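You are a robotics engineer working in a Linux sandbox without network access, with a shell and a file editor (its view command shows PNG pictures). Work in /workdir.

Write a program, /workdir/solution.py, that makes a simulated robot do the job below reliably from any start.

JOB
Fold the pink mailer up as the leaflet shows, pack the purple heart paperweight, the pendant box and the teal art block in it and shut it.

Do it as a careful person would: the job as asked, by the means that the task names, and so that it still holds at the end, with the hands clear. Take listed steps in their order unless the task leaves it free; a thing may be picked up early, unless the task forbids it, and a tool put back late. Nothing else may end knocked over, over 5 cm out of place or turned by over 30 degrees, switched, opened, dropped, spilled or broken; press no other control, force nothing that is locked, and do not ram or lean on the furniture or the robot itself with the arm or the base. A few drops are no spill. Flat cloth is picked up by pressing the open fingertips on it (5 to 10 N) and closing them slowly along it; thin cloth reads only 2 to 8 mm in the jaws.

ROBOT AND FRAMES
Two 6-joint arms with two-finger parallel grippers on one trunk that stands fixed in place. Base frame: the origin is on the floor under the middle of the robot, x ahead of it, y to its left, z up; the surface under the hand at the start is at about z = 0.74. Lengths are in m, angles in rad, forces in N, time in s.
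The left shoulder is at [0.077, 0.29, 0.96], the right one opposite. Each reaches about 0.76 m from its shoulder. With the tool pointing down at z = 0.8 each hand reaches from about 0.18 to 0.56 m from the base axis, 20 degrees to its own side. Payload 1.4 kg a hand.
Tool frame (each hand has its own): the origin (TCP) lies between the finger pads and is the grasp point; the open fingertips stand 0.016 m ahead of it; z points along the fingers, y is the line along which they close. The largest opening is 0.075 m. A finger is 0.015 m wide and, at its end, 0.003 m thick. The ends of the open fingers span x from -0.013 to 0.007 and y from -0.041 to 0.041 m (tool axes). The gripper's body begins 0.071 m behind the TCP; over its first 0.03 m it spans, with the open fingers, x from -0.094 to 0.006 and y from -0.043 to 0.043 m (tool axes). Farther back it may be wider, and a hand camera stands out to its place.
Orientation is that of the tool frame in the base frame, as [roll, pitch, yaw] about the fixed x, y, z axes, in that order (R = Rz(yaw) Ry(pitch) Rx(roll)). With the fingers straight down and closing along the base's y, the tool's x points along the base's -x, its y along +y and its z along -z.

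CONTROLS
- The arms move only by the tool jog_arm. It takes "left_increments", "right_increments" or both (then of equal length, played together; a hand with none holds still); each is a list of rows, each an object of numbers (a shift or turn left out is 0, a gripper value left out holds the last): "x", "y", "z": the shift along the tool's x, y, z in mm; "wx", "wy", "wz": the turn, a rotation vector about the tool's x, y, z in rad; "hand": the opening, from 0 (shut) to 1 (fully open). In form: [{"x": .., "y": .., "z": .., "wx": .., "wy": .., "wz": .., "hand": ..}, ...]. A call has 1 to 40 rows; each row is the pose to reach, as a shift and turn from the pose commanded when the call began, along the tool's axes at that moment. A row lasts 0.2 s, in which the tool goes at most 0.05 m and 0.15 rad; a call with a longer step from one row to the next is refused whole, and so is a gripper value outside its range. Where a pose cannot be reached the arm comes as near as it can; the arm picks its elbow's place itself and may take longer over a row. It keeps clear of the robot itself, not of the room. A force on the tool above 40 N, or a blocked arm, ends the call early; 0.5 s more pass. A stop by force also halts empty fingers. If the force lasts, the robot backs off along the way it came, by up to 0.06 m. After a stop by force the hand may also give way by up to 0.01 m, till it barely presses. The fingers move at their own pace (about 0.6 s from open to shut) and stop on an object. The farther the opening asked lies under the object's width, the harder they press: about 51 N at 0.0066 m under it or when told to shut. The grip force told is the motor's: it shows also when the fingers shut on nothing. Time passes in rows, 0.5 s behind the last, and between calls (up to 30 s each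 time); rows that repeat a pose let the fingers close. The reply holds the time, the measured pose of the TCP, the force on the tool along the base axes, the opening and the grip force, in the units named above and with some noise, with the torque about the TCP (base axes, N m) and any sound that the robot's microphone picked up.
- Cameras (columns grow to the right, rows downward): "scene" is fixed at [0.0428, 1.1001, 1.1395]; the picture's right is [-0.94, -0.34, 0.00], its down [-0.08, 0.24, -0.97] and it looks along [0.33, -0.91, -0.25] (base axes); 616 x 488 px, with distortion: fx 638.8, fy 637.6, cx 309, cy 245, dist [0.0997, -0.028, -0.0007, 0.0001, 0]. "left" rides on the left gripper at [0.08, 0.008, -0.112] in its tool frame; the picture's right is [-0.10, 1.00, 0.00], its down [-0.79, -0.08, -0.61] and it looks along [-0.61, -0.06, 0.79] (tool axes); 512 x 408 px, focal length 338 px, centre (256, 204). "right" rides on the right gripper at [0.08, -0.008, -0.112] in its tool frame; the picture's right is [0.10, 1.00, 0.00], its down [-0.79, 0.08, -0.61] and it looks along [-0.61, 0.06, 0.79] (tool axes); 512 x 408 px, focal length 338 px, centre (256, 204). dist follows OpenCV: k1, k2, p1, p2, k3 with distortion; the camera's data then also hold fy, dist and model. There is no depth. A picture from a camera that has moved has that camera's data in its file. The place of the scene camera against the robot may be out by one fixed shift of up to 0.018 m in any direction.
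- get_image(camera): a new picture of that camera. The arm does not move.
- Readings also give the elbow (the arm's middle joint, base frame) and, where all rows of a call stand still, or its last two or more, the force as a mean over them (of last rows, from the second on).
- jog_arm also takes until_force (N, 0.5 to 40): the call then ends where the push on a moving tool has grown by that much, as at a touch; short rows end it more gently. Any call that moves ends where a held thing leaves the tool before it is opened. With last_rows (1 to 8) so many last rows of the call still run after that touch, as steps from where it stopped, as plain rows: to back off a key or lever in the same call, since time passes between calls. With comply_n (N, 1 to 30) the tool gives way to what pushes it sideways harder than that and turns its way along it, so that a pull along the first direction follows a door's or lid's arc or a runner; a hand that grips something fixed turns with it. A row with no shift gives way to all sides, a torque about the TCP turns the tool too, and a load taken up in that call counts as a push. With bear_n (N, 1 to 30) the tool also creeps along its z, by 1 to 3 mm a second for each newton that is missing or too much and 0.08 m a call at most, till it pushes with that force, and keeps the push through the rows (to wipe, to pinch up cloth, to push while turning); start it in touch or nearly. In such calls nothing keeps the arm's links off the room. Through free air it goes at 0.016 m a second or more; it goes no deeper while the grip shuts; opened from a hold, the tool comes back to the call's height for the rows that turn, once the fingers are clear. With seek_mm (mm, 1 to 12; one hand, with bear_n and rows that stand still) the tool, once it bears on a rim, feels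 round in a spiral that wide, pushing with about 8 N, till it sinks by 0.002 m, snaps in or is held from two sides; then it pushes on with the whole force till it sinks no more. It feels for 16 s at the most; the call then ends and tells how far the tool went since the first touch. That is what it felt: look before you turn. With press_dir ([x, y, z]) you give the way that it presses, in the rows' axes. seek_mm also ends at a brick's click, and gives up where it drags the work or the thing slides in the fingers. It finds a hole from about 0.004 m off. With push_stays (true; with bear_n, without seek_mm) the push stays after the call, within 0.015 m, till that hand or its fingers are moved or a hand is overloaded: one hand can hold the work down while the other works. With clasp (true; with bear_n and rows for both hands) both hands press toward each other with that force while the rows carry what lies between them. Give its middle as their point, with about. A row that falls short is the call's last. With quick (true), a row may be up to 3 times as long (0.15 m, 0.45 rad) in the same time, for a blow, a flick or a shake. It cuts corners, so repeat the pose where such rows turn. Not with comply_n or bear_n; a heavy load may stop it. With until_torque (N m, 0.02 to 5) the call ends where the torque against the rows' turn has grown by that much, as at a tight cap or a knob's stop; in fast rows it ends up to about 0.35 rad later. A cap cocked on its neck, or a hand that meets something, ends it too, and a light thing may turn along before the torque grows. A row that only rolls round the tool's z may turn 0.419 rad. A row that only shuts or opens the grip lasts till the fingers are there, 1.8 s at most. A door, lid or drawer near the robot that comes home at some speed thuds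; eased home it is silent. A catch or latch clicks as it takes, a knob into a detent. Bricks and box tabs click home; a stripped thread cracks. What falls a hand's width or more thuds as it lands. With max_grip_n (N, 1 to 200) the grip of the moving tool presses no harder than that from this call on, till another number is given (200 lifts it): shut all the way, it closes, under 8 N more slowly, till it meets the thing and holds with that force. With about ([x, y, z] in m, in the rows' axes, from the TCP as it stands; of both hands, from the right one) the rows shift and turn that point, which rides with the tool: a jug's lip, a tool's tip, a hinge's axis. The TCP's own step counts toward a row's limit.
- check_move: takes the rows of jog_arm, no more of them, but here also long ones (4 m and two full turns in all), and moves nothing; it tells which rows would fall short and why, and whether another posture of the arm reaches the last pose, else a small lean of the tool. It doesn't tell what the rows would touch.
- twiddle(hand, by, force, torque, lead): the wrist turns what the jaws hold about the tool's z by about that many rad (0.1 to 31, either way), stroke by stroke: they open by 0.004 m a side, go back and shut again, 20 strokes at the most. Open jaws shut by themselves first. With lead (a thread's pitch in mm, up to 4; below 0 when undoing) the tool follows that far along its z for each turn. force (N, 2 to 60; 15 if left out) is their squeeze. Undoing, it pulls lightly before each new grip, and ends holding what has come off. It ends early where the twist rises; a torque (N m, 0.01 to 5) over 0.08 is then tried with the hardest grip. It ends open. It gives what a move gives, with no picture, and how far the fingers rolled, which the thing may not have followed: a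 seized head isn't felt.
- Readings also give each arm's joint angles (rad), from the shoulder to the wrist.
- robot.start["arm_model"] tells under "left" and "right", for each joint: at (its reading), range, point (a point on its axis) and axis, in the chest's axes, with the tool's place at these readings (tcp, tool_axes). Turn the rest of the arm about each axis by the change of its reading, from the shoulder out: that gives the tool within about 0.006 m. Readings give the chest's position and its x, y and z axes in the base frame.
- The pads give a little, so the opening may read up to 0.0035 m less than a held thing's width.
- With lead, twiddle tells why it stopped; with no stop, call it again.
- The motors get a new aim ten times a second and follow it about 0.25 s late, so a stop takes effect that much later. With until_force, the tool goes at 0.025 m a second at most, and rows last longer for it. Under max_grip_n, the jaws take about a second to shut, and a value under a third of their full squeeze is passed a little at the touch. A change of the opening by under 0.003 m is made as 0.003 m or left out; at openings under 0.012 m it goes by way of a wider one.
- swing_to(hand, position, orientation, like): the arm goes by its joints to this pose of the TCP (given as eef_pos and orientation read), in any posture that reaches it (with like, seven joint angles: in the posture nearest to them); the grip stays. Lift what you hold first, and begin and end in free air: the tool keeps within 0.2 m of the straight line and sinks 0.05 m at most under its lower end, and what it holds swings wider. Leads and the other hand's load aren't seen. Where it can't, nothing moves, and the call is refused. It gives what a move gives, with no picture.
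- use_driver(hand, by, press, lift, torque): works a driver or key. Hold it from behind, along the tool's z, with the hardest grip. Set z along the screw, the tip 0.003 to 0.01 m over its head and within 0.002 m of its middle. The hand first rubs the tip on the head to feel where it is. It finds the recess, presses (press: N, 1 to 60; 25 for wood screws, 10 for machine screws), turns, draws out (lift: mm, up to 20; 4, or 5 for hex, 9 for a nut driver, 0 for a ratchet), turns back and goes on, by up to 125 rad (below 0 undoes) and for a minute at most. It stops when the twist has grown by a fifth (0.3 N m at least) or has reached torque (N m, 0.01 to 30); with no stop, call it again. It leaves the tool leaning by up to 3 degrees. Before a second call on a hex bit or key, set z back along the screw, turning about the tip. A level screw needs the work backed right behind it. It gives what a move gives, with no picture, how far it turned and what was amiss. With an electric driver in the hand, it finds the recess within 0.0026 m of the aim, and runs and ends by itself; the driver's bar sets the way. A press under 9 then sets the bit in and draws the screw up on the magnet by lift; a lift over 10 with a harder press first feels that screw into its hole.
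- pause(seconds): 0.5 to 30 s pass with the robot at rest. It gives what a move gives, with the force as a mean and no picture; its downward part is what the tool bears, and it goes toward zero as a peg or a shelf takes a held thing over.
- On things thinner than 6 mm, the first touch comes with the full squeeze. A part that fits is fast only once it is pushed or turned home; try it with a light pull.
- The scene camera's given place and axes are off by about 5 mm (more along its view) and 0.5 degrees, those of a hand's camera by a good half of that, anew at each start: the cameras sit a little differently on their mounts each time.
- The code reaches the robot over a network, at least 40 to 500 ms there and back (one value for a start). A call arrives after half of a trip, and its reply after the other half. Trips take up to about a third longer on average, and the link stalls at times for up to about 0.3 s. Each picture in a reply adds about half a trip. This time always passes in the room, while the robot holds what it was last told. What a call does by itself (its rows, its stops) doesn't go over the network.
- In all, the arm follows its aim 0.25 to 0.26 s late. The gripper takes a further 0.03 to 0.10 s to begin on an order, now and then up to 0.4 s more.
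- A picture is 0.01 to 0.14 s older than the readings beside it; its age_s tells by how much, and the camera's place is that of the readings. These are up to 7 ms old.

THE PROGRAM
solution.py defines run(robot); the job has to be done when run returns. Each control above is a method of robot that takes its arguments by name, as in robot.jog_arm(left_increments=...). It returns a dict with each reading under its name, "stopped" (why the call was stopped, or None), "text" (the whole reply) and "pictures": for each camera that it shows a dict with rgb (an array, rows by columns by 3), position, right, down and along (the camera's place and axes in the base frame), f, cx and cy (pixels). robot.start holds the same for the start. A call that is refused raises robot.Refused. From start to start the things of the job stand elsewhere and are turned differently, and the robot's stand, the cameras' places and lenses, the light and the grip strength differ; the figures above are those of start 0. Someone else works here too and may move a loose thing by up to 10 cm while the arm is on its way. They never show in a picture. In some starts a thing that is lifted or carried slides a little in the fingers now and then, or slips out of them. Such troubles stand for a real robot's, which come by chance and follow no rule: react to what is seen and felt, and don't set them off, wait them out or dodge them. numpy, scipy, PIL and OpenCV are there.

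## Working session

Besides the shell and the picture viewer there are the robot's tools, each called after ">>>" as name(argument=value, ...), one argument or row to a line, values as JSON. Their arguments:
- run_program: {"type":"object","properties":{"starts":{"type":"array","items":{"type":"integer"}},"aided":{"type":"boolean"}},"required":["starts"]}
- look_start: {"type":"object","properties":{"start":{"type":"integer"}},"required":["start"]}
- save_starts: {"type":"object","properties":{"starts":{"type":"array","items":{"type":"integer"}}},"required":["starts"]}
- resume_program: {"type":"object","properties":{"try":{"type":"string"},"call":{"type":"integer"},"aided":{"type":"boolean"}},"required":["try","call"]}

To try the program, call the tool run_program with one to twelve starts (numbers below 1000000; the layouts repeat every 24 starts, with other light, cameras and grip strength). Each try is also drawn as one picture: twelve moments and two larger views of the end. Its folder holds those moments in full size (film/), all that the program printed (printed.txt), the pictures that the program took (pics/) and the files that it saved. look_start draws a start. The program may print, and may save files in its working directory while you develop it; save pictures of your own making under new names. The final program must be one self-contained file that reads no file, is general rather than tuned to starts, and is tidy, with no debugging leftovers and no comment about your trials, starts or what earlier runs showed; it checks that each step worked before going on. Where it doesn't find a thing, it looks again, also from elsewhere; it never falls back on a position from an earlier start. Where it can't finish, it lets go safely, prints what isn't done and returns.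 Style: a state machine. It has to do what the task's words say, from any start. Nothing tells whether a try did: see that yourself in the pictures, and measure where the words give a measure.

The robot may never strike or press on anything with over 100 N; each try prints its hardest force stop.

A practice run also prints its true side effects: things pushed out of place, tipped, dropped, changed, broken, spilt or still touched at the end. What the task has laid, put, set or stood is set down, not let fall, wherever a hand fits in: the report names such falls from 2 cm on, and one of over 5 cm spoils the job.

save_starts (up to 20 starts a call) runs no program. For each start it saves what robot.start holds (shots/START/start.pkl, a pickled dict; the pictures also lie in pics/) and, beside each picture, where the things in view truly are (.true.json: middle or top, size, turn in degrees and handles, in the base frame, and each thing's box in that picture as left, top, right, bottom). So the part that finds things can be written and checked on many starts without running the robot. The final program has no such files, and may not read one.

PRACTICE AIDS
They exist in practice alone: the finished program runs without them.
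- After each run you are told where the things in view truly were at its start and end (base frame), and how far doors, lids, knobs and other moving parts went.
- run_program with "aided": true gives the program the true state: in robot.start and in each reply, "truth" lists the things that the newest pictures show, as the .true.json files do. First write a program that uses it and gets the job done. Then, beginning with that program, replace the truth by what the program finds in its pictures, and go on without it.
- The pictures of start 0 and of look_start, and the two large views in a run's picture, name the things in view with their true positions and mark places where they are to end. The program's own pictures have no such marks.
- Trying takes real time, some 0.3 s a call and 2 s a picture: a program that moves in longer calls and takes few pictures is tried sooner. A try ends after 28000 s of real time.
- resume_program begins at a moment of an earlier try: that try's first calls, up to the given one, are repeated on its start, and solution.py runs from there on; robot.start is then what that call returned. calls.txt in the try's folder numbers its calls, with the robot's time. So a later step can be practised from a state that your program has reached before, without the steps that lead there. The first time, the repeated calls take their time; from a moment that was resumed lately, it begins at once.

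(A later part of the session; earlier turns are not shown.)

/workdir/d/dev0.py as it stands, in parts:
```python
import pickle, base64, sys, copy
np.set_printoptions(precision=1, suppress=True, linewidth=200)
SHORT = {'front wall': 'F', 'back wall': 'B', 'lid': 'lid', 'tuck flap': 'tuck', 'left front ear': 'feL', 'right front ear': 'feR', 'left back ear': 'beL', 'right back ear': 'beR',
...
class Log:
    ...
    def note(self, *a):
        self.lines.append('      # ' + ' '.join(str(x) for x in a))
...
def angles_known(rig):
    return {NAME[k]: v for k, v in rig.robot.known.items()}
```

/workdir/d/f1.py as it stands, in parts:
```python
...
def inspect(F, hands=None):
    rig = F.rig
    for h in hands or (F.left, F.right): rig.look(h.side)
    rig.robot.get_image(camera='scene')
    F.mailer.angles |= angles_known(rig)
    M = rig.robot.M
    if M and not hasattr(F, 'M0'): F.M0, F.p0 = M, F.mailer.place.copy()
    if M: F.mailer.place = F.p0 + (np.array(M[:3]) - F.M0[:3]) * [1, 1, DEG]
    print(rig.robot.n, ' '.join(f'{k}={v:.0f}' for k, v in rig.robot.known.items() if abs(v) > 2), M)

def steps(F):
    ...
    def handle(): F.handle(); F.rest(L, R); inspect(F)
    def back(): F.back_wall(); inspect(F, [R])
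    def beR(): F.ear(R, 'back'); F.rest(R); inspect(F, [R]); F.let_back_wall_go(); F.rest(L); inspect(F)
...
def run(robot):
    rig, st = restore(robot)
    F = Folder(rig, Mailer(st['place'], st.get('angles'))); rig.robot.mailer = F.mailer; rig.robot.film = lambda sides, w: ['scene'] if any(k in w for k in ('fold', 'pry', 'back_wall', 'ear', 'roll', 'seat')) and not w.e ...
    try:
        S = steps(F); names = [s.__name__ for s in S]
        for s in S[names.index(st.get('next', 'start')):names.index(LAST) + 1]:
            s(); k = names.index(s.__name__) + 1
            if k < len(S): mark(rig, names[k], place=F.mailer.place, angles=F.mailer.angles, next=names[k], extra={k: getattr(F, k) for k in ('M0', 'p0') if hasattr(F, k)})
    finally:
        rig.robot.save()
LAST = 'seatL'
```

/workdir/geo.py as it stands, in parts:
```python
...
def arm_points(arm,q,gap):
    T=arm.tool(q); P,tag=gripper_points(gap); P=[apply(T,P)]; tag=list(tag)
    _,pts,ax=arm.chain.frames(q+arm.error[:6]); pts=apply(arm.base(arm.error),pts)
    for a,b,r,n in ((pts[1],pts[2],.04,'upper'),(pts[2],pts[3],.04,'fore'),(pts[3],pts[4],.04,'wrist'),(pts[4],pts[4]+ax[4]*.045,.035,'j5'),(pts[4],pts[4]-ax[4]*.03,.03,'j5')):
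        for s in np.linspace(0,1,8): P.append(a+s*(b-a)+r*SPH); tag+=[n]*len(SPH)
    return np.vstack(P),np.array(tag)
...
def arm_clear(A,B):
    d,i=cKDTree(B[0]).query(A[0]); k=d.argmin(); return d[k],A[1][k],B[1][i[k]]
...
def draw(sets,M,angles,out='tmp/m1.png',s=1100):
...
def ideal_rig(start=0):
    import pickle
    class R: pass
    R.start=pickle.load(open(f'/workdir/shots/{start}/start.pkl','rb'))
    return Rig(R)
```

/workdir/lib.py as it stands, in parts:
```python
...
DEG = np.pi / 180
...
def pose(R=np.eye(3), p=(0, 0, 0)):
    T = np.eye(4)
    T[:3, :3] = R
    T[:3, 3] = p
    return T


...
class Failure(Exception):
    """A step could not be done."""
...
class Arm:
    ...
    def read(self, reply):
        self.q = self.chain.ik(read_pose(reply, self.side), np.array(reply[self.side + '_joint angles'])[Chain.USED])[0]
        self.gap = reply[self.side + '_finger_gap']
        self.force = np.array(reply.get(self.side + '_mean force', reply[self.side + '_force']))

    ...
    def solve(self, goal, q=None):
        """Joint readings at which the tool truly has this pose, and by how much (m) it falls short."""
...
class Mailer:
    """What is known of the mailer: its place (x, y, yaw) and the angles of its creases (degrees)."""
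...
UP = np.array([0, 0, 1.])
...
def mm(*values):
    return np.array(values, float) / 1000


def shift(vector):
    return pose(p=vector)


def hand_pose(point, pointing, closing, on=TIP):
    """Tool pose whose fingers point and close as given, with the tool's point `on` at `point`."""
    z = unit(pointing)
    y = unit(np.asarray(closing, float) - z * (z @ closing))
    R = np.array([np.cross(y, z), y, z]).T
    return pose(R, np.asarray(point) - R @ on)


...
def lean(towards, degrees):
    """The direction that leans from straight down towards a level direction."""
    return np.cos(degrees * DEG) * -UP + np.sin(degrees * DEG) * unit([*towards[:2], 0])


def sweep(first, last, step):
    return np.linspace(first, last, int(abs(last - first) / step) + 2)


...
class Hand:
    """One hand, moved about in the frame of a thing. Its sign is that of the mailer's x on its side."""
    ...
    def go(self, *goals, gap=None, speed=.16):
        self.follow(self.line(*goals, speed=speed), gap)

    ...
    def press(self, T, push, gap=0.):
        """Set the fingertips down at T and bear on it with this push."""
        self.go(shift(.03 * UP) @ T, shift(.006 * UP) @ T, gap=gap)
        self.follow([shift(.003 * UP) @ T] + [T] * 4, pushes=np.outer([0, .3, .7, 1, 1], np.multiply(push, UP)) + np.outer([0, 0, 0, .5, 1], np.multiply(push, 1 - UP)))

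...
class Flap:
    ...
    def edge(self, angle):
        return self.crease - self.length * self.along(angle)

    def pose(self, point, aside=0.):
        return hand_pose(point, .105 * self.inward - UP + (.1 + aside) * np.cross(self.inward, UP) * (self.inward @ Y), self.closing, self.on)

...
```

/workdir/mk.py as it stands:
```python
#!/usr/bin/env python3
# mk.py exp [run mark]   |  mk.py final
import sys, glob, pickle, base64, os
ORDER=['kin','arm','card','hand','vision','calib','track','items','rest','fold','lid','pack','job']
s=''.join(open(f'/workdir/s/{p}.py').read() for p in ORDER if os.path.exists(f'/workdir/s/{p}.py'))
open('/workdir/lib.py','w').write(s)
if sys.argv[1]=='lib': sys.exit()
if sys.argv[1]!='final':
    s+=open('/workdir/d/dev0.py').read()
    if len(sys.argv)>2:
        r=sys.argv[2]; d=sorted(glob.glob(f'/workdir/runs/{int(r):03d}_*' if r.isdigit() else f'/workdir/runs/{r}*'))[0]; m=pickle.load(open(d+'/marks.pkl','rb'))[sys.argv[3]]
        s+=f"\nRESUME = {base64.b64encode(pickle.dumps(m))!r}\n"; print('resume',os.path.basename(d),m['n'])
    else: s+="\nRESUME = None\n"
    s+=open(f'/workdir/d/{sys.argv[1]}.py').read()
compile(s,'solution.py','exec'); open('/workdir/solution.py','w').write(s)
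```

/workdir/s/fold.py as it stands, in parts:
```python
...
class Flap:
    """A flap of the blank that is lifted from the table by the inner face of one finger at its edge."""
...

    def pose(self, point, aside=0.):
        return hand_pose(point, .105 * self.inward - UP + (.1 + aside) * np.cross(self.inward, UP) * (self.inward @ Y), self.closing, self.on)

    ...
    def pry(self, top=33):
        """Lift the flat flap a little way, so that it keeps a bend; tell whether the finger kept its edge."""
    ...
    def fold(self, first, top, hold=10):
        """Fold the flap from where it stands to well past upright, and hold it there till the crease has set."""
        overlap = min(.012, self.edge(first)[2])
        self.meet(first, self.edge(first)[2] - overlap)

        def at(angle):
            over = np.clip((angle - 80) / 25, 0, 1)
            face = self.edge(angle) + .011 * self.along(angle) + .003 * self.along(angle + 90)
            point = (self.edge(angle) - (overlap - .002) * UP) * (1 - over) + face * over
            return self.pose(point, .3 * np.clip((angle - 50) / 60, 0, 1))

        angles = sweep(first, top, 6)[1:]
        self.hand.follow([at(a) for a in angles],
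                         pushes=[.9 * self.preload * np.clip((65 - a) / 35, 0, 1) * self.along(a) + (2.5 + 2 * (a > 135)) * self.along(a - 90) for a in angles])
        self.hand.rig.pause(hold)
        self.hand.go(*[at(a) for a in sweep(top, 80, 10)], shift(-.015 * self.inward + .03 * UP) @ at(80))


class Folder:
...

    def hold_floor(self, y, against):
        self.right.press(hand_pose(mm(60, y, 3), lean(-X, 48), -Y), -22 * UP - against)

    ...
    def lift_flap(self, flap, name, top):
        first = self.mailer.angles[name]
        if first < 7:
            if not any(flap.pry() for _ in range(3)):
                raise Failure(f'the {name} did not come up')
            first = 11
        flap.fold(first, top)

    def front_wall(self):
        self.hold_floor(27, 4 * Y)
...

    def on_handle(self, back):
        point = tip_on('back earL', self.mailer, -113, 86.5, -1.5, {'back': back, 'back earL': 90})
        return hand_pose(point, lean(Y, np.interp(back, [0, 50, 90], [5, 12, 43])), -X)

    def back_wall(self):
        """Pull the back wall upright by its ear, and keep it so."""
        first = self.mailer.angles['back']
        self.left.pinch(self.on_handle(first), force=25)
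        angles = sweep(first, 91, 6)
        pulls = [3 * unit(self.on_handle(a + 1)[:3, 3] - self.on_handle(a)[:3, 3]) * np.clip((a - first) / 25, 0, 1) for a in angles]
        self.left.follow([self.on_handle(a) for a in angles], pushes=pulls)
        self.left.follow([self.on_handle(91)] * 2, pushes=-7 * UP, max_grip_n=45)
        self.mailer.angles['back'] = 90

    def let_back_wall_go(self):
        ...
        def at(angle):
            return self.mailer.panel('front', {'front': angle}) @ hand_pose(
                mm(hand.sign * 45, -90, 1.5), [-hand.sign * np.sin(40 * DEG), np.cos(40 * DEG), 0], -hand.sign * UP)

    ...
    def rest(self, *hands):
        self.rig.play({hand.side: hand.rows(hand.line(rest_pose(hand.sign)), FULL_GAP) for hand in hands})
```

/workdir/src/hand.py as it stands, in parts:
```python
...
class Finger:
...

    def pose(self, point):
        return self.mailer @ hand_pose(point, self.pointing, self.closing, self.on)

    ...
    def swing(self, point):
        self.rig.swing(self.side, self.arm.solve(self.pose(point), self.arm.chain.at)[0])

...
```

>>> resume_program(
  try="020_start0",
  call=36,
  aided=true,
)

```text
start 0: the program crashed; ended at 92 s after 39 calls; force stops 0; side effects: mailer is still touched; picture: runs/045_start0/film.png
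truly, at the start (base frame, m): pink mailer middle [0.405, -0.06, 0.741], turned -68.0 degrees; purple heart paperweight middle [0.484, 0.293, 0.748], turned 101.0 degrees; pink mailer inside top [0.408, -0.058, 0.743], turned -68.0 degrees; pendant box middle [0.691, 0.121, 0.748], turned 87.0 degrees; teal art block middle [0.436, -0.408, 0.748], turned 35.0 degrees; pink mailer front wall middle [0.33, -0.089, 0.741], turned to 0.0 degrees (shut 90.0, open 0.0); pink mailer right front ear middle [0.371, -0.189, 0.741], turned to -0.0 degrees (shut 90.0, open 0.0); pink mailer left inner wall middle [0.337, 0.109, 0.741], turned to -0.0 degrees (shut 90.0, open 0.0); pink mailer left wall top middle [0.349, 0.08, 0.741], turned to -0.0 degrees (shut 90.0, open 0.0); pink mailer left outer wall middle [0.361, 0.05, 0.741], turned to -0.0 degrees (shut 90.0, open 0.0); pink mailer left front ear middle [0.291, 0.011, 0.741], turned to -0.0 degrees (shut 90.0, open 0.0); pink mailer right outer wall middle [0.448, -0.169, 0.741], turned to -0.0 degrees (shut 90.0, open 0.0); pink mailer right wall top middle [0.46, -0.199, 0.741], turned to -0.0 degrees (shut 90.0, open 0.0); pink mailer left back ear middle [0.438, 0.069, 0.741], turned to 0.0 degrees (shut 90.0, open 0.0); pink mailer right inner wall middle [0.472, -0.228, 0.741], turned to -0.0 degrees (shut 90.0, open 0.0); pink mailer back wall middle [0.479, -0.03, 0.741], turned to -0.0 degrees (shut 90.0, open 0.0)
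truly, at the end (base frame, m): pink mailer middle [0.397, -0.003, 0.741], turned -88.0 degrees; purple heart paperweight middle [0.484, 0.293, 0.748], turned 101.0 degrees; pink mailer inside top [0.401, -0.003, 0.743], turned -88.0 degrees; pendant box middle [0.691, 0.121, 0.748], turned 87.0 degrees; teal art block middle [0.436, -0.408, 0.748], turned 35.0 degrees; pink mailer right outer wall middle [0.401, -0.121, 0.741], turned to 0.0 degrees (shut 90.0, open 0.0); pink mailer front wall middle [0.317, -0.006, 0.742], turned to 0.2 degrees (shut 90.0, open 0.0); pink mailer left front ear middle [0.314, 0.101, 0.742], turned to 0.1 degrees (shut 90.0, open 0.0); pink mailer right back ear middle [0.48, -0.108, 0.742], turned to 0.1 degrees (shut 90.0, open 0.0); pink mailer right wall top middle [0.402, -0.153, 0.742], turned to 1.0 degrees (shut 90.0, open 0.0); pink mailer back wall middle [0.478, -0.001, 0.742], turned to 0.2 degrees (shut 90.0, open 0.0); pink mailer right front ear middle [0.321, -0.113, 0.742], turned to 0.2 degrees (shut 90.0, open 0.0); pink mailer right inner wall middle [0.403, -0.185, 0.742], turned to -0.0 degrees (shut 90.0, open 0.0); pink mailer left outer wall middle [0.393, 0.114, 0.742], turned to 0.6 degrees (shut 90.0, open 0.0); pink mailer right lid wing middle [0.56, -0.096, 0.742], turned to 0.1 degrees (shut 90.0, open 0.0); pink mailer left wall top middle [0.392, 0.146, 0.742], turned to 0.6 degrees (shut 90.0, open 0.0)
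truly, parts that move: pink mailer front wall turns from 90 (shut) to 0 (open) degrees: 0 at the start, 0 to 1.1 on the way, 0.2 at the end; pink mailer right front ear turns from 90 (shut) to 0 (open) degrees: -0 at the start, -0 to 0.2 on the way, 0.2 at the end; pink mailer left inner wall turns from 90 (shut) to 0 (open) degrees: -0 at the start, -0 to -0 on the way, -0 at the end; pink mailer left wall top turns from 90 (shut) to 0 (open) degrees: -0 at the start, -0 to 1.1 on the way, 0.6 at the end; pink mailer left outer wall turns from 90 (shut) to 0 (open) degrees: -0 at the start, -0.1 to 0.6 on the way, 0.6 at the end; pink mailer left front ear turns from 90 (shut) to 0 (open) degrees: -0 at the start, -0 to 0.1 on the way, 0.1 at the end; pink mailer right outer wall turns from 90 (shut) to 0 (open) degrees: -0 at the start, -0 to 0.2 on the way, 0 at the end; pink mailer right wall top turns from 90 (shut) to 0 (open) degrees: -0 at the start, -0 to 1.1 on the way, 1 at the end
49  (0.392, -0.005, -85.0, 0)
Traceback (most recent call last):
  File "solution.py", line 1012, in run
    s(); k = names.index(s.__name__) + 1
    ~^^
  File "solution.py", line 994, in front
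    def front(): F.front_wall(); F.rest(L, R); inspect(F)
                 ~~~~~~~~~~~~^^
  File "solution.py", line 795, in front_wall
    self.lift_flap(Flap(self.left, mm(-56, -51.5, 0), Y, .0585, Y, 9), 'front', 158)
    ~~~~~~~~~~~~~~^^^^^^^^^^^^^^^^^^^^^^^^^^^^^^^^^^^^^^^^^^^^^^^^^^^^^^^^^^^^^^^^^^
  File "solution.py", line 789, in lift_flap
    raise Failure(f'the {name} did not come up')
<run_path>.Failure: the front did not come up
```

```bash
cd /workdir; cat runs/045*/trace.txt | cut -c1-200
```

```text
  37    40 start.drag.swing.swing |  M=405,-60,-68,t0
  38    42 start.drag.swing.swing | 
  39    44 start.drag.both |  |l [-120    1   11] d[0 1 2] g0.0 |r [120   0  11] d[0 0 2] g0.0
  40    45 start.drag.both |  |l [-122    0    4] d[-2  0  1] g0.0 |r [120  -1   4] d[ 0 -1  1] g0.0
  41    48 start.drag.both |  M=393,-8,-84,t0 |l [-174   46    4] d[ 1 -5  1] g0.0 |r [ 54 -26   3] d[6 9 0] g0.0
  42    50 start.drag.both |  M=392,-5,-85,t0 |l [-176   47    4] d[-1 -4  1] g0.0 |r [ 50 -28   3] d[2 7 0] g0.0
  43    51 start.drag.both |  |l [-177   47    4] d[-1 -4  1] g0.0 |r [ 50 -29   3] d[2 7 0] g0.0
  44    53 start.drag.both |  |l [-175   50   81] d[ 0 -1 -2] g0.0 |r [ 49 -36  80] d[ 1  0 -3] g0.0
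  45    56 start.rest |  |l [-165  -72  214] d[ 0 -2 -1] g75.0 |r [165 -70 214] d[ 0  0 -1] g75.0
  46     0 start.relook.look | 
      # place [400.8  -7.5 -85.8]
  47     0 start.inspect.look | 
  48     0 start.inspect.look | 
  49     0 start.inspect | 
MARK front 49
  50    61 front_wall.hold_floor.press.go |  |r [60 27 11] d[0 0 2] g0.0
  51    63 front.front_wall.hold_floor.press |  M=391,-5,-85,t0 |r [54 17  2] d[ -6 -10  -1] g0.0
  52    66 lift_flap.pry.meet.go |  |l [-55 -93   9] d[ 1 -1  1] g44.9
  53    67 front_wall.lift_flap.pry.meet |  |l [-56 -94   1] d[ 0 -1 -1] g44.9
  55    69 front_wall.lift_flap.pry.meet |  M=393,-5,-86,t0 |l [-56 -82   2] d[-1  6  0] g45.6
  57    71 front.front_wall.lift_flap.pry |  M=395,-4,-87,t0 |l [-46 -48  37] d[ 9 30  4] g44.9
  59    73 front_wall.lift_flap.pry.go |  |l [ -57 -100   27] d[-1  0  0] g44.9
  60    75 lift_flap.pry.meet.go |  |l [-56 -93  10] d[0 0 2] g44.9
  61    76 front_wall.lift_flap.pry.meet |  |l [-57 -95   1] d[-1 -2 -1] g44.9
  63    78 front_wall.lift_flap.pry.meet |  |l [-53 -79   3] d[3 9 2] g45.6
  65    80 front.front_wall.lift_flap.pry |  M=396,-4,-88,t0 |l [-47 -46  37] d[ 9 32  4] g44.9
  67    82 front_wall.lift_flap.pry.go |  |l [ -58 -101   27] d[-2 -1  0] g44.9
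  68    84 lift_flap.pry.meet.go |  |l [-56 -92  10] d[0 0 1] g44.9
  69    85 front_wall.lift_flap.pry.meet |  |l [-57 -94   1] d[-1 -1 -1] g44.9
  71    87 front_wall.lift_flap.pry.meet |  |l [-53 -77   3] d[ 3 11  2] g45.6
  73    89 front.front_wall.lift_flap.pry |  M=397,-3,-88,t0 |l [-46 -47  37] d[10 31  4] g44.9
  75    91 front_wall.lift_flap.pry.go |  |l [ -57 -100   27] d[-1  0 -1] g44.9
```

```bash
cd /workdir; grep -h -i "hold\|preload\|lifted\|raised" runs/020*/printed.txt runs/029*/printed.txt runs/030*/printed.txt runs/032*/printed.txt | cut -c1-200 | head -40; grep -h "hold(" runs/020*/solution.py runs/029*/solution.py runs/030*/solution.py runs/032*/solution.py | grep -v def; grep -A14 "^def run" runs/032*/solution.py | cut -c1-260
```

```text
50 hold  r:[62.   7.9  5.2] d[-37.7 -11.2  44. ] P[  1.3   0.4 -19. ] g0.0  M=[384, -36, 741],-63,t0
MARK hold 50
119 hold  r:[ 49.6 -21.4   1.6] d[-47.5  -1.1  49.3] P[  2.8   0.5 -20.6] g0.0 B=58 F=1 lid=1 beR=-2 M=[418, -3, 741],-88,t0
MARK hold 119
123 preload  l:[ -35.5 -109.     1.1] d[-12.3 -41.3 -10.3] P[ 0.1  8.7 -3. ] g46.0 B=57 F=1 beR=-2 M=[419, -3, 741],-89,t0
125 lifted  l:[-26.1 -68.8  33.2] d[-1.8 -7.7 -3.3] P[-0.1  1.7  0.1] g45.1 B=56 F=4 beR=-2 M=[421, -3, 741],-90,t0
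131 preload  l:[ -35.5 -105.3    2.7] d[-12.2 -37.7  -8.7] P[ 0.2  8.2 -4.1] g46.0 B=56 F=5 beR=-2 M=[421, -3, 741],-90,t0
133 lifted  l:[-35.9 -97.2  27.1] d[-11.5 -35.6 -12.1] P[0.4 6.6 1.6] g46.0 B=56 F=30 beR=-2 M=[422, -3, 741],-90,t0
139 raised  l:[-34.7 -59.6  53.4] d[ -2.6 -20.2   0. ] P[-0.4  4.3 -3.8] g45.6 B=56 F=78 beL=-1 beR=-2 M=[422, -3, 741],-90,t0
178 hold  r:[149.3  10.9   2.6] d[-30.5  -8.   30. ] P[  1.2   0.7 -18. ] g0.0 B=54 F=72 beR=-1 iR=1 M=[424, -3, 742],-92,t0
        hold(rig, 'right', M, mm(50, -20, 3), lean(-X, 40), -X, 26); mark(rig, 'hold', place=place)
        h = hold(rig, 'right', M, mm(150, 15, 3), lean(-X, 25), -X, 22)
def run(robot):
    rig, st = restore(robot); place = st['place']
    try:
        M = on_table(*place)
        h = hold(rig, 'right', M, mm(150, 15, 3), lean(-X, 25), -X, 22)
        f = Finger(rig, 'left', M, lean([1, .3, 0], 25), Y, 0)
        def at(th): p = hook_point(th, deep=.012); return np.array([.030, -.0515 + p[0], p[1]])
        def normal(th): return np.array([0, np.sin(th * DEG), np.cos(th * DEG)])
        last = 60; f.go(at(last) - .01 * Y)
        for top, wait in ((140, 0), (165, 0), (165, 10)):
            ths = np.linspace(last, top, int((top - last) / 7) + 2)
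            f.follow([at(t) for t in ths] + [at(top)], [2. * normal(max(t, 55)) for t in ths] + [2 * normal(top)])
            if wait: rig.robot.pause(seconds=wait)
            tell(rig, M, f'top {top}', ['left'], ['scene'])
            f.follow([at(t) for t in np.linspace(top, last, int((top - last) / 7) + 2)]); tell(rig, M, f'   back {last:.0f}', [], ['left'])
```

```bash
cd /workdir; ./py - <<'EOF'
p='/workdir/s/fold.py'; s=open(p).read()
a=s.index("    def hold_floor("); b=s.index("    def on_handle(")
s=s[:a]+'''    def hold_down(self, x, y, tilt):
        self.right.press(hand_pose(mm(x, y, 3), lean(-X, tilt), -Y), -22 * UP)

    def leave_floor(self):
        self.right.go(shift(mm(20, 0, 80)) @ self.right.goal)

    def front_wall(self):
        """One stage of standing the front wall up. While the finger pushes hard, the hold is in line with it."""
        first = self.mailer.angles['front']
        if first < 26:
            self.hold_down(-22, 44, 18)
            flap = Flap(self.left, mm(-32, -51.5, 0), Y, .0585, Y, 9)
            if first > 7 or flap.pry():
                flap.fold(max(first, 11), 72, 3)
        else:
            self.hold_down(60, 27, 35)
            Flap(self.left, mm(-56, -51.5, 0), Y, .0585, Y, 5).fold(first, 158, 10)
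        self.leave_floor()

    def handle(self):
        """Stand the left back ear up, as a handle for the back wall."""
        first = self.mailer.angles['back earL']
        self.hold_down(50, 75, 30)
        flap = Flap(self.left, mm(-85, 75, 0), X, .0463, -X, 7)
        if first > 7 or flap.pry():
            flap.fold(max(first, 11), 160, 10)
        self.leave_floor()

'''+s[b:]
s=s.replace('''        self.hand.go(*[at(a) for a in sweep(top, 80, 10)], shift(-.015 * self.inward + .03 * UP) @ at(80))''',
'''        self.hand.go(*[at(a) for a in sweep(top, top / 2, 10)], shift(-.015 * self.inward + .03 * UP) @ at(top / 2))''')
open(p,'w').write(s)
p='/workdir/d/f1.py'; s=open(p).read()
s=s.replace('''    def front(): F.front_wall(); F.rest(L, R); inspect(F)
    def handle(): F.handle(); F.rest(L, R); inspect(F)
''','''    A = F.mailer.angles
    def front():
        for k in range(6):
            F.front_wall(); F.rest(L, R); inspect(F)
            if MOCK: A['front'] += 45
            if A['front'] > 80: break
    def handle():
        for k in range(5):
            F.handle(); F.rest(L, R); inspect(F)
            if MOCK: A['back earL'] = 90
            if A['back earL'] > 80: break
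''').replace("OFF =","MOCK = False\nOFF =")
open(p,'w').write(s)
EOF
./py mk.py f1 45 front; ./py mock.py 2>&1 | grep -v 'seat[LR]' | head -12
```

```text
resume 045_start0 49
  ! front.front_wall.pry.meet.go {'arms j5-fore': 2, 'arms wrist-fore': 1}
  ! front.front_wall.pry.meet {'arms wrist-fore': 22}
  ! front.front_wall.pry {'arms wrist-fore': 8, 'arms j5-fore': 3}
  ! front.front_wall.pry.go {'arms j5-fore': 3}
  ! front.front_wall.fold.meet.go {'arms j5-fore': 11}
  ! front.front_wall.fold.meet {'arms wrist-fore': 21}
  ! front.front_wall.fold {'arms wrist-fore': 1, 'arms fore-fore': 3, 'arms j5-fore': 1}
  ! front.front_wall.fold.go {'arms j5-fore': 1, 'arms wrist-fore': 0}
  ! front.front_wall.leave_floor.go {'arms j5-fore': 2}
  ! front.rest {'arms finger-finger': 2, 'arms palm-finger': 1}
71  (0.392, -0.005, -85.0, 0)
  ! front.front_wall.fold.meet.go {'arms finger-palm': 21}
```

```bash
cd /workdir; ./py - <<'EOF'
p='/workdir/s/fold.py'; s=open(p).read()
s=s.replace("self.hold_down(-22, 44, 18)","self.hold_down(-15, 44, 40)").replace("mm(-32, -51.5, 0)","mm(-38, -51.5, 0)").replace("shift(mm(20, 0, 80)) @ self.right.goal","shift(mm(20, 0, 60)) @ self.right.goal, shift(mm(100, 0, 110)) @ self.right.goal")
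open(p,'w').write(s)
EOF
./py mk.py f1 45 front; ./py mock.py 2>&1 | grep -v 'seat[LR]' | head -12;  ./py mock.py ff 2>&1 | grep -v '^[0-9]'
```

```text
resume 045_start0 49
  ! front.front_wall.pry.meet.go {'arms j5-fore': 4}
  ! front.front_wall.pry.meet {'arms j5-fore': 19}
  ! front.front_wall.pry.meet {'arms j5-fore': 16}
  ! front.front_wall.pry {'arms j5-fore': 4}
  ! front.front_wall.pry.go {'arms j5-fore': 4}
  ! front.front_wall.fold.meet.go {'arms j5-fore': 8}
  ! front.front_wall.fold.meet {'arms j5-fore': 21}
  ! front.front_wall.fold.meet {'arms j5-fore': 16}
  ! front.front_wall.fold {'arms j5-fore': 1, 'arms j5-wrist': 2, 'arms finger-palm': 2}
  ! front.front_wall.fold.go {'arms finger-palm': 2, 'arms j5-fore': 2}
  ! front.front_wall.leave_floor.go {'arms j5-fore': 2}
  ! front.rest {'arms j5-finger': 12}
Traceback (most recent call last):
  File "/workdir/mock.py", line 66, in <module>
    m=Mock(); G['run'](m); print('time',m.rows*.2,'calls',LOG[0].n)
              ~~~~~~~~^^^
  File "/workdir/solution.py", line 1023, in run
    s(); k = names.index(s.__name__) + 1
    ~^^
  File "/workdir/solution.py", line 1009, in feR
    def feR(): F.hold_front_wall(L); F.ear(R, 'front'); F.rest(R); L.let_go(); F.rest(L); inspect(F)
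               ~~~~~~~~~~~~~~~~~^^^
  File "/workdir/solution.py", line 831, in hold_front_wall
    hand.pinch(at(self.mailer.angles['front']))
    ~~~~~~~~~~^^^^^^^^^^^^^^^^^^^^^^^^^^^^^^^^^
  File "/workdir/solution.py", line 454, in pinch
    self.go(drawn_back(T, .06), gap=gap)
    ~~~~~~~^^^^^^^^^^^^^^^^^^^^^^^^^^^^^
  File "/workdir/solution.py", line 436, in go
    self.follow(self.line(*goals, speed=speed), gap)
    ~~~~~~~~~~~^^^^^^^^^^^^^^^^^^^^^^^^^^^^^^^^^^^^^
  File "/workdir/solution.py", line 423, in follow
    self.rig.play({self.side: self.rows(poses, gaps, pushes)}, **options)
                              ~~~~~~~~~^^^^^^^^^^^^^^^^^^^^^
  File "/workdir/solution.py", line 418, in rows
    raise Failure(f'the {self.side} hand cannot reach {np.round((frame @ T)[:3, 3], 3)}')
<run_path>.Failure: the left hand cannot reach [0.3 0.1 0.8]
```

```bash
cd /workdir; cat > tmp/g1.py <<'EOF'
from geo import *
rig=ideal_rig(); m=Mailer([.4,0,-90*DEG]); M=m.frame
L,R=Hand(rig,'left',m),Hand(rig,'right',m)
def P(h,T,gap):
    q,s=h.arm.solve(M@T,h.arm.chain.at); assert s<.004,s
    return arm_points(h.arm,q,gap),q
for xl,xr,tilt,yr,side in ((-38,-15,40,44,0),(-38,-15,55,44,0),(-38,-15,55,44,.3),(-38,0,50,44,.3),(-25,10,50,44,.45),(-38,-15,48,44,.6)):
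    out=[]
    for a in (0,33,72):
        f=Flap(L,mm(xl,-51.5,0),Y,.0585,Y,9)
        A,q=P(L,f.pose(f.edge(a),side),.045); B,_=P(R,hand_pose(mm(xr,yr,3),lean(-X,tilt),-Y),0)
        d=arm_clear(A,B); out.append((round(d[0]*1e3),str(d[1]),str(d[2])))
    print(xl,xr,tilt,side,out)
f=Flap(L,mm(-38,-51.5,0),Y,.0585,Y,9)
A,q=P(L,f.pose(f.edge(33),0),.045); B,_=P(R,hand_pose(mm(-15,44,3),lean(-X,40),-Y),0)
draw([A[0],B[0]],M,{'front':33},s=800)
EOF
./py tmp/g1.py
```

```text
-38 -15 40 0 [(15, 'j5', 'fore'), (2, 'j5', 'fore'), (2, 'j5', 'fore')]
-38 -15 55 0 [(20, 'j5', 'fore'), (13, 'j5', 'fore'), (2, 'finger', 'palm')]
-38 -15 55 0.3 [(36, 'finger', 'palm'), (26, 'finger', 'palm'), (8, 'finger', 'palm')]
-38 0 50 0.3 [(36, 'finger', 'palm'), (26, 'finger', 'palm'), (9, 'finger', 'palm')]
-25 10 50 0.45 [(35, 'finger', 'palm'), (27, 'finger', 'palm'), (14, 'finger', 'palm')]
-38 -15 48 0.6 [(35, 'finger', 'palm'), (27, 'finger', 'palm'), (12, 'finger', 'palm')]
```

View /workdir/tmp/m1.png

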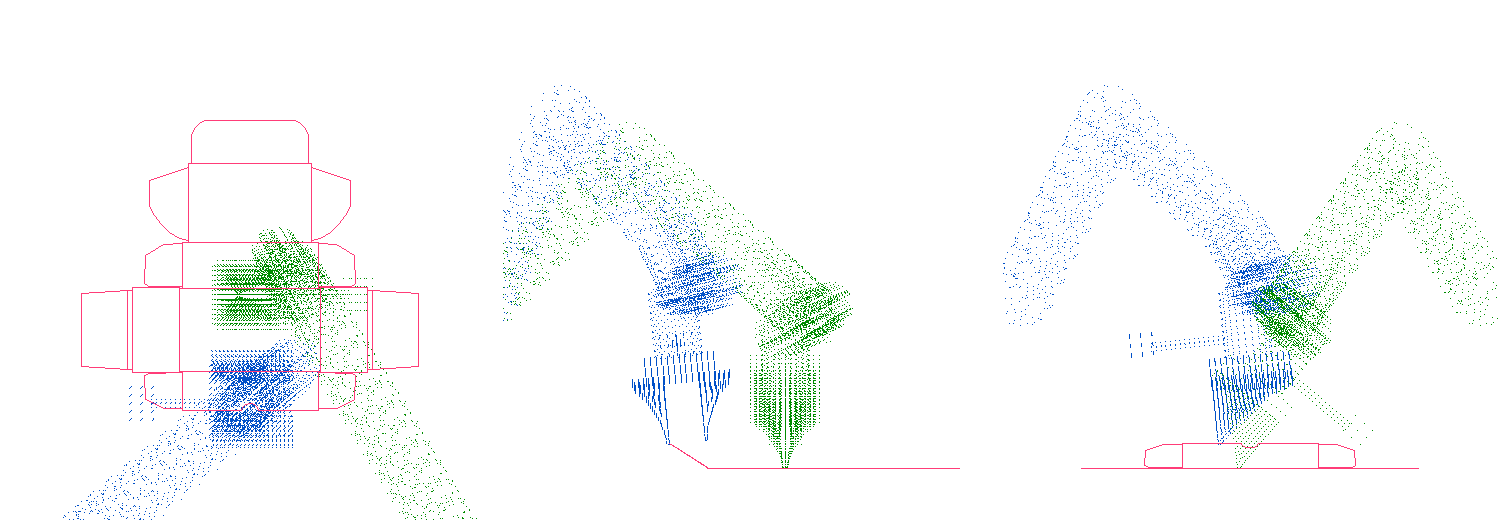

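```bash
cd /workdir; ./py - <<'EOF'
p='/workdir/s/fold.py'; s=open(p).read()
s=s.replace("self.hold_down(-15, 44, 40)","self.hold_down(-2, 46, 48)").replace("flap.fold(max(first, 11), 72, 3)","flap.fold(max(first, 11), 66, 4)")
s=s.replace('''    def pose(self, point, aside=0.):
        return hand_pose(point, .105 * self.inward - UP + (.1 + aside) * np.cross(self.inward, UP) * (self.inward @ Y), self.closing, self.on)''',
'''    def pose(self, point):
        return hand_pose(point, .105 * self.inward - UP + .4 * X * (self.inward @ Y), self.closing, self.on)''')
s=s.replace("self.pose(point, .3 * np.clip((angle - 50) / 60, 0, 1))","self.pose(point)")
open(p,'w').write(s)
p='/workdir/d/f1.py'; s=open(p).read()
s=s.replace("if MOCK: A['front'] += 45","if MOCK: A['front'] = 90 if A['front'] > 20 else 32")
s=s.replace("    F.mailer.angles |= angles_known(rig)","    if MOCK: return\n    F.mailer.angles |= angles_known(rig)")
open(p,'w').write(s)
EOF
sed -i 's/np.set_printoptions(precision=1/np.set_printoptions(precision=3/' d/dev0.py
./py mk.py f1 45 front; ./py mock.py 2>&1 | grep -v 'seat[LR]' | head -8;  ./py mock.py ff 2>&1 | grep -v '^[0-9]'
```

```text
resume 045_start0 49
  ! front.front_wall.fold {'arms finger-palm': 5}
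  ! front.front_wall.fold.go {'arms finger-palm': 5}
  ! front.front_wall.fold.meet {'arms finger-palm': 21, 'l front~finger': 4}
  ! front.front_wall.fold {'arms finger-palm': 14, 'arms finger-finger': 12}
  ! front.front_wall.fold.go {'arms finger-finger': 12, 'arms finger-palm': 15}
  ! handle.handle.fold {'arms finger-finger': 0, 'arms palm-finger': 1}
  ! handle.handle.fold.go {'arms palm-finger': 1, 'arms finger-finger': 1}
  ! back.back_wall.pinch.grip {'l back earL~finger': 2}
time 247.4 calls 307
```

```bash
cd /workdir; sed -i 's/self.hold_down(50, 75, 30)/self.hold_down(64, 75, 45)/; s/hand_pose(mm(x, y, 3), lean(-X, tilt), -Y), -22/hand_pose(mm(x, y, 3), lean([-1, -.15, 0], tilt), -Y), -22/' s/fold.py; ./py mk.py f1 45 front; ./py mock.py 2>&1 | grep -v 'seat[LR]' | head -6;  ./py mock.py ff 2>&1 | grep -v '^[0-9]'
```

```text
resume 045_start0 49
  ! front.front_wall.fold {'arms finger-palm': 15}
  ! front.front_wall.fold.go {'arms finger-palm': 15}
  ! front.front_wall.fold.meet {'l front~finger': 4}
  ! front.front_wall.fold {'arms finger-finger': 13}
  ! front.front_wall.fold.go {'arms finger-finger': 13}
  ! back.back_wall.pinch.grip {'l back earL~finger': 2}
time 247.4 calls 307
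```

>>> resume_program(
  try="045_start0",
  call=49,
  aided=true,
)

```text
start 0: the program crashed; ended at 355 s after 181 calls; force stops 1, the hardest at 40 N; side effects: mailer left back ear is still touched; picture: runs/046_start0/film.png
truly, at the start (base frame, m): pink mailer middle [0.405, -0.06, 0.741], turned -68.0 degrees; purple heart paperweight middle [0.484, 0.293, 0.748], turned 101.0 degrees; pink mailer inside top [0.408, -0.058, 0.743], turned -68.0 degrees; pendant box middle [0.691, 0.121, 0.748], turned 87.0 degrees; teal art block middle [0.436, -0.408, 0.748], turned 35.0 degrees; pink mailer front wall middle [0.33, -0.089, 0.741], turned to 0.0 degrees (shut 90.0, open 0.0); pink mailer right front ear middle [0.371, -0.189, 0.741], turned to -0.0 degrees (shut 90.0, open 0.0); pink mailer left inner wall middle [0.337, 0.109, 0.741], turned to -0.0 degrees (shut 90.0, open 0.0); pink mailer left wall top middle [0.349, 0.08, 0.741], turned to -0.0 degrees (shut 90.0, open 0.0); pink mailer left outer wall middle [0.361, 0.05, 0.741], turned to -0.0 degrees (shut 90.0, open 0.0); pink mailer left front ear middle [0.291, 0.011, 0.741], turned to -0.0 degrees (shut 90.0, open 0.0); pink mailer right outer wall middle [0.448, -0.169, 0.741], turned to -0.0 degrees (shut 90.0, open 0.0); pink mailer right wall top middle [0.46, -0.199, 0.741], turned to -0.0 degrees (shut 90.0, open 0.0); pink mailer left back ear middle [0.438, 0.069, 0.741], turned to 0.0 degrees (shut 90.0, open 0.0); pink mailer right inner wall middle [0.472, -0.228, 0.741], turned to -0.0 degrees (shut 90.0, open 0.0); pink mailer back wall middle [0.479, -0.03, 0.741], turned to -0.0 degrees (shut 90.0, open 0.0)
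truly, at the end (base frame, m): pink mailer middle [0.346, -0.002, 0.742], turned -87.0 degrees; purple heart paperweight middle [0.484, 0.293, 0.748], turned 101.0 degrees; pink mailer inside top [0.35, -0.002, 0.743], turned -87.0 degrees; pendant box middle [0.691, 0.121, 0.748], turned 87.0 degrees; teal art block middle [0.436, -0.408, 0.748], turned 35.0 degrees; pink mailer left back ear middle [0.412, 0.086, 0.773], turned to 90.7 degrees (shut 90.0, open 0.0); pink mailer right back ear middle [0.428, -0.106, 0.752], turned to 0.3 degrees (shut 90.0, open 0.0); pink mailer right wall top middle [0.353, -0.151, 0.742], turned to 0.7 degrees (shut 90.0, open 0.0); pink mailer left lid wing middle [0.495, 0.103, 0.78], turned to 0.1 degrees (shut 90.0, open 0.0); pink mailer right inner wall middle [0.354, -0.183, 0.743], turned to 0.1 degrees (shut 90.0, open 0.0); pink mailer left outer wall middle [0.341, 0.116, 0.742], turned to 0.2 degrees (shut 90.0, open 0.0); pink mailer right lid wing middle [0.503, -0.093, 0.781], turned to 0.2 degrees (shut 90.0, open 0.0); pink mailer right outer wall middle [0.352, -0.119, 0.742], turned to 0.4 degrees (shut 90.0, open 0.0); pink mailer back wall middle [0.425, 0.002, 0.752], turned to 20.4 degrees (shut 90.0, open 0.0); pink mailer left wall top middle [0.34, 0.148, 0.742], turned to 0.8 degrees (shut 90.0, open 0.0); pink mailer lid middle [0.499, 0.005, 0.78], turned to 0.1 degrees (shut 90.0, open 0.0)
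truly, parts that move: pink mailer front wall turns from 90 (shut) to 0 (open) degrees: 0 at the start, -0.1 to 6.2 on the way, 0.6 at the end; pink mailer right front ear turns from 90 (shut) to 0 (open) degrees: -0 at the start, -0 to 0.2 on the way, 0.2 at the end; pink mailer left inner wall turns from 90 (shut) to 0 (open) degrees: -0 at the start, -0 to -0 on the way, -0 at the end; pink mailer left wall top turns from 90 (shut) to 0 (open) degrees: -0 at the start, -0 to 1.1 on the way, 0.8 at the end; pink mailer left outer wall turns from 90 (shut) to 0 (open) degrees: -0 at the start, -0.1 to 2.2 on the way, 0.2 at the end; pink mailer left front ear turns from 90 (shut) to 0 (open) degrees: -0 at the start, -0 to 0.1 on the way, 0 at the end; pink mailer right outer wall turns from 90 (shut) to 0 (open) degrees: -0 at the start, -0 to 2.3 on the way, 0.4 at the end; pink mailer right wall top turns from 90 (shut) to 0 (open) degrees: -0 at the start, -0 to 1.1 on the way, 0.7 at the end
73  (0.392, -0.005, -85.0, 0)
97  (0.393, -0.004, -86.0, 0)
121  (0.394, -0.004, -86.0, 0)
145  (0.395, -0.003, -86.0, 0)
169  (0.396, -0.003, -86.0, 0)
193  (0.397, -0.003, -87.0, 0)
217 beL=101 (0.397, -0.003, -87.0, 0)
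227 beL=91 B=20 (0.345, -0.001, -88.0, 0)
STOP 229 beR.ear stopped in row 3 (right hand): the force on the tool passed its limit at 40 N (the reading
Traceback (most recent call last):
  File "solution.py", line 1024, in run
    s(); k = names.index(s.__name__) + 1
    ~^^
  File "solution.py", line 1009, in beR
    def beR(): F.ear(R, 'back'); F.rest(R); inspect(F, [R]); F.let_back_wall_go(); F.rest(L); inspect(F)
               ~~~~~^^^^^^^^^^^
  File "solution.py", line 846, in ear
    hand.follow(hand.line(at(first)) + [at(a) for a in sweep(first, top, 10)] + [at(top)])
    ~~~~~~~~~~~^^^^^^^^^^^^^^^^^^^^^^^^^^^^^^^^^^^^^^^^^^^^^^^^^^^^^^^^^^^^^^^^^^^^^^^^^^^
  File "solution.py", line 423, in follow
    self.rig.play({self.side: self.rows(poses, gaps, pushes)}, **options)
    ~~~~~~~~~~~~~^^^^^^^^^^^^^^^^^^^^^^^^^^^^^^^^^^^^^^^^^^^^^^^^^^^^^^^^
  File "solution.py", line 945, in wrapped
    try: play(self, rows, **o)
         ~~~~^^^^^^^^^^^^^^^^^
  File "solution.py", line 263, in play
    raise Slipped(trouble) if 'left the tool' in trouble else Failure(trouble)
<run_path>.Failure: stopped in row 3 (right hand): the force on the tool passed its limit at 40 N (the readings are from after the stop); the commanded pose is now the measured one
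```

```bash
cd /workdir; grep -v '\.go \|look' runs/046*/trace.txt | cut -c1-160 | awk 'NR<34 || NR>66'
```

```text
  51    63 front.front_wall.hold_down.press |  |r [-6 47  2] d[-4  1 -1] g0.0
  53    67 front.front_wall.pry.meet |  |l [-40 -92   2] d[-1  1  0] g44.9
  55    69 front.front_wall.pry.meet |  |l [-40 -84   3] d[-2  4  1] g45.8
  57    71 front.front_wall.pry | B=9 F=4 M=393,-5,-85,t9 |l [-41 -81  30] d[-2 -3 -3] g45.8
  61    77 front.front_wall.fold.meet |  |l [-40 -96   2] d[-2 -1  0] g44.9
  63    79 front.front_wall.fold.meet |  |l [-41 -83   2] d[-2  3  0] g45.8
  65    82 front.front_wall.fold | oL=2 B=14 F=6 oR=2 M=394,-5,-85,t14 |l [-41 -77  44] d[ -2 -24  -2] g45.8
  67    87 front.front_wall.fold.pause | 
  70    95 front.rest |  |l [-165  -69  214] d[ 0  1 -1] g75.0 |r [164 -70 215] d[-1  0  0] g74.8
  73     0 front.inspect | 
  75   101 front.front_wall.hold_down.press |  |r [-5 47  2] d[-3  1 -1] g0.0
  77   105 front.front_wall.pry.meet |  |l [-39 -92   2] d[-1  0 -1] g44.9
  79   108 front.front_wall.pry.meet |  |l [-40 -83   3] d[-1  5  1] g45.8
  81   110 front.front_wall.pry | B=9 F=4 M=393,-5,-85,t9 |l [-40 -80  31] d[-1 -2 -3] g45.8
  85   115 front.front_wall.fold.meet |  |l [-38 -95   2] d[0 0 0] g44.9
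  87   117 front.front_wall.fold.meet |  M=393,-4,-85,t0 |l [-39 -82   3] d[-1  4  0] g45.8
  89   120 front.front_wall.fold | oL=2 B=14 F=6 oR=2 M=395,-4,-85,t14 |l [-40 -75  45] d[ -2 -22  -1] g45.8
  91   125 front.front_wall.fold.pause | 
  94   133 front.rest |  |l [-165  -70  214] d[ 0  0 -1] g75.0 |r [164 -69 214] d[-1  1 -1] g75.0
  97     0 front.inspect | 
  99   140 front.front_wall.hold_down.press |  |r [-6 47  2] d[-4  1 -1] g0.0
 101   144 front.front_wall.pry.meet |  |l [-39 -92   2] d[ 0  1 -1] g44.9
 103   146 front.front_wall.pry.meet |  |l [-40 -84   1] d[-1  4  0] g45.8
 105   148 front.front_wall.pry | B=9 F=4 M=394,-4,-86,t9 |l [-40 -81  31] d[-2 -3 -2] g45.8
 109   153 front.front_wall.fold.meet |  |l [-39 -96   2] d[-1 -1  0] g44.9
 111   155 front.front_wall.fold.meet |  |l [-40 -83   2] d[-1  4  0] g45.8
 113   158 front.front_wall.fold | oL=2 B=14 F=6 oR=2 M=395,-4,-86,t13 |l [-40 -77  43] d[ -2 -24  -3] g45.8
 115   163 front.front_wall.fold.pause |  M=396,-4,-86,t14
 118   171 front.rest |  |l [-165  -70  214] d[ 0  0 -1] g75.0 |r [165 -69 215] d[0 1 0] g74.8
 121     0 front.inspect | 
 123   178 front.front_wall.hold_down.press |  |r [-4 49  3] d[-2  3  0] g0.0
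 125   182 front.front_wall.pry.meet |  |l [-40 -92   2] d[-1  1  0] g44.9
 127   184 front.front_wall.pry.meet |  |l [-41 -83   3] d[-2  5  1] g45.8
 207   308 handle.handle.fold.meet |  |l [-109   75    4] d[-1 -1  0] g45.6
 209   314 handle.handle.fold | beL=167 |l [-28  77  14] d[ 2  2 -3] g44.9
 211   325 handle.handle.fold.pause | 
 214   333 handle.rest |  |l [-164  -68  214] d[ 1  2 -1] g75.0 |r [164 -69 214] d[-1  1 -1] g74.3
 217     0 handle.inspect | 
MARK back 217
 220   342 back.back_wall.pinch.grip | beL=90 M=396,-4,-87,t0 |l [-85  87  30] d[0 0 1] g2.3
 222   347 back.back_wall | B=20 M=345,-1,-88,t0 |l [-87  27  38] d[-2  4  2] g2.3
 224   349 back.back_wall |  |l [-88  27  38] d[-3  4  2] g2.1
 227     0 back.inspect | 
MARK beR 227
 229   355 beR.ear |  M=346,-2,-87,t0 STOP stopped in row 3 (right hand): the force on the tool passed its limit at 40 N (the readings are from after the stop);
```

```bash
cd /workdir; ./py - <<'EOF'
p='/workdir/s/fold.py'; s=open(p).read()
a=s.index("        if first < 26:"); b=s.index("        self.leave_floor()\n\n    def handle")
s=s[:a]+'''        if first < 7:
            self.hold_down(5, 20, 50)
            Flap(self.left, mm(-38, -51.5, 0), Y, .0585, Y, 9).pry(40)
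        else:
            self.hold_down(60, 27, 35)
            Flap(self.left, mm(-56, -51.5, 0), Y, .0585, Y, 5).fold(first, 158, 10)
'''+s[b:]
s=s.replace('''        first = self.mailer.angles['back']
        self.left.pinch''','''        first = self.mailer.angles['back']
        self.hold_down(55, -3, 40)
        self.left.pinch''').replace('''pushes=-7 * UP, max_grip_n=45)
''','''pushes=-7 * UP, max_grip_n=45)
        self.leave_floor()
''')
open(p,'w').write(s)
p='/workdir/d/f1.py'; s=open(p).read()
s=s.replace("A['front'] = 90 if A['front'] > 20 else 32","A['front'] = 90 if A['front'] > 10 else 15").replace("F.back_wall(); inspect(F, [R])","F.back_wall(); F.rest(R); inspect(F, [R])")
s=s.replace("            if A['front'] > 80: break\n","            if A['front'] > 80: return\n        raise Failure('front')\n").replace("            if A['back earL'] > 80: break\n","            if A['back earL'] > 80: return\n        raise Failure('handle')\n").replace("range(6)","range(5)")
s=s.replace("    finally:\n","    except Failure as e: print('FAILED', e); rig.robot.note('FAILED', e)\n    finally:\n")
open(p,'w').write(s)
EOF
./py mk.py f1 45 front; ./py mock.py 2>&1 | grep -v 'seat[LR]' | head -16;  ./py mock.py ff 2>&1 | grep -v '^[0-9]'
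```

```text
resume 045_start0 49
  ! front.front_wall.hold_down.press {'r innerR~cam': 1, 'r table~cam': 3}
  ! front.front_wall.pry.meet {'arms finger-palm': 21}
  ! front.front_wall.pry {'arms finger-palm': 10}
  ! front.front_wall.pry.go {'arms finger-palm': 10}
  ! front.front_wall.leave_floor.go {'r innerR~cam': 1, 'r table~cam': 3}
  ! front.front_wall.fold.meet {'l front~finger': 4}
  ! front.front_wall.fold {'arms finger-finger': 13}
  ! front.front_wall.fold.go {'arms finger-finger': 13}
  ! back.back_wall.pinch.grip {'l back earL~finger': 2}
  ! back.back_wall {'l back earL~finger': 2}
  ! beR.ear {'r wingR~finger': 0, 'r back earR~finger': 5, 'r lid~finger': 0, 'r tuck~finger': 0, 'r tuck~palm': 0}
  ! beR.ear.go {'r lid~finger': 0, 'r tuck~palm': 0, 'r wingR~finger': 0}
  ! beR.let_back_wall_go.go {'l lid~finger': 0, 'l back earL~finger': 4, 'l wingL~finger': 0, 'l tuck~palm': 0, 'l tuck~motor': 0}
  ! beR.let_back_wall_go.let_go.grip {'l lid~finger': 0, 'l tuck~motor': 0, 'l wingL~finger': 0}
  ! beR.let_back_wall_go.let_go.go {'l lid~finger': 0, 'l tuck~motor': 0, 'l wingL~finger': 0, 'l tuck~finger': 0}
  ! feR.hold_front_wall.pinch.grip {'l front~finger': 0}
time 250.4 calls 309
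```

```bash
cd /workdir; sed -i 's/self.hold_down(5, 20, 50)/self.hold_down(8, 21, 45)/' s/fold.py; ./py mk.py f1 45 front; ./py mock.py 2>&1 | grep -v 'seat[LR]' | head -4
```

```text
resume 045_start0 49
  ! front.front_wall.pry.meet {'arms finger-palm': 21}
  ! front.front_wall.pry {'arms finger-palm': 9}
  ! front.front_wall.pry.go {'arms finger-palm': 9}
  ! front.front_wall.fold.meet {'l front~finger': 4}
```

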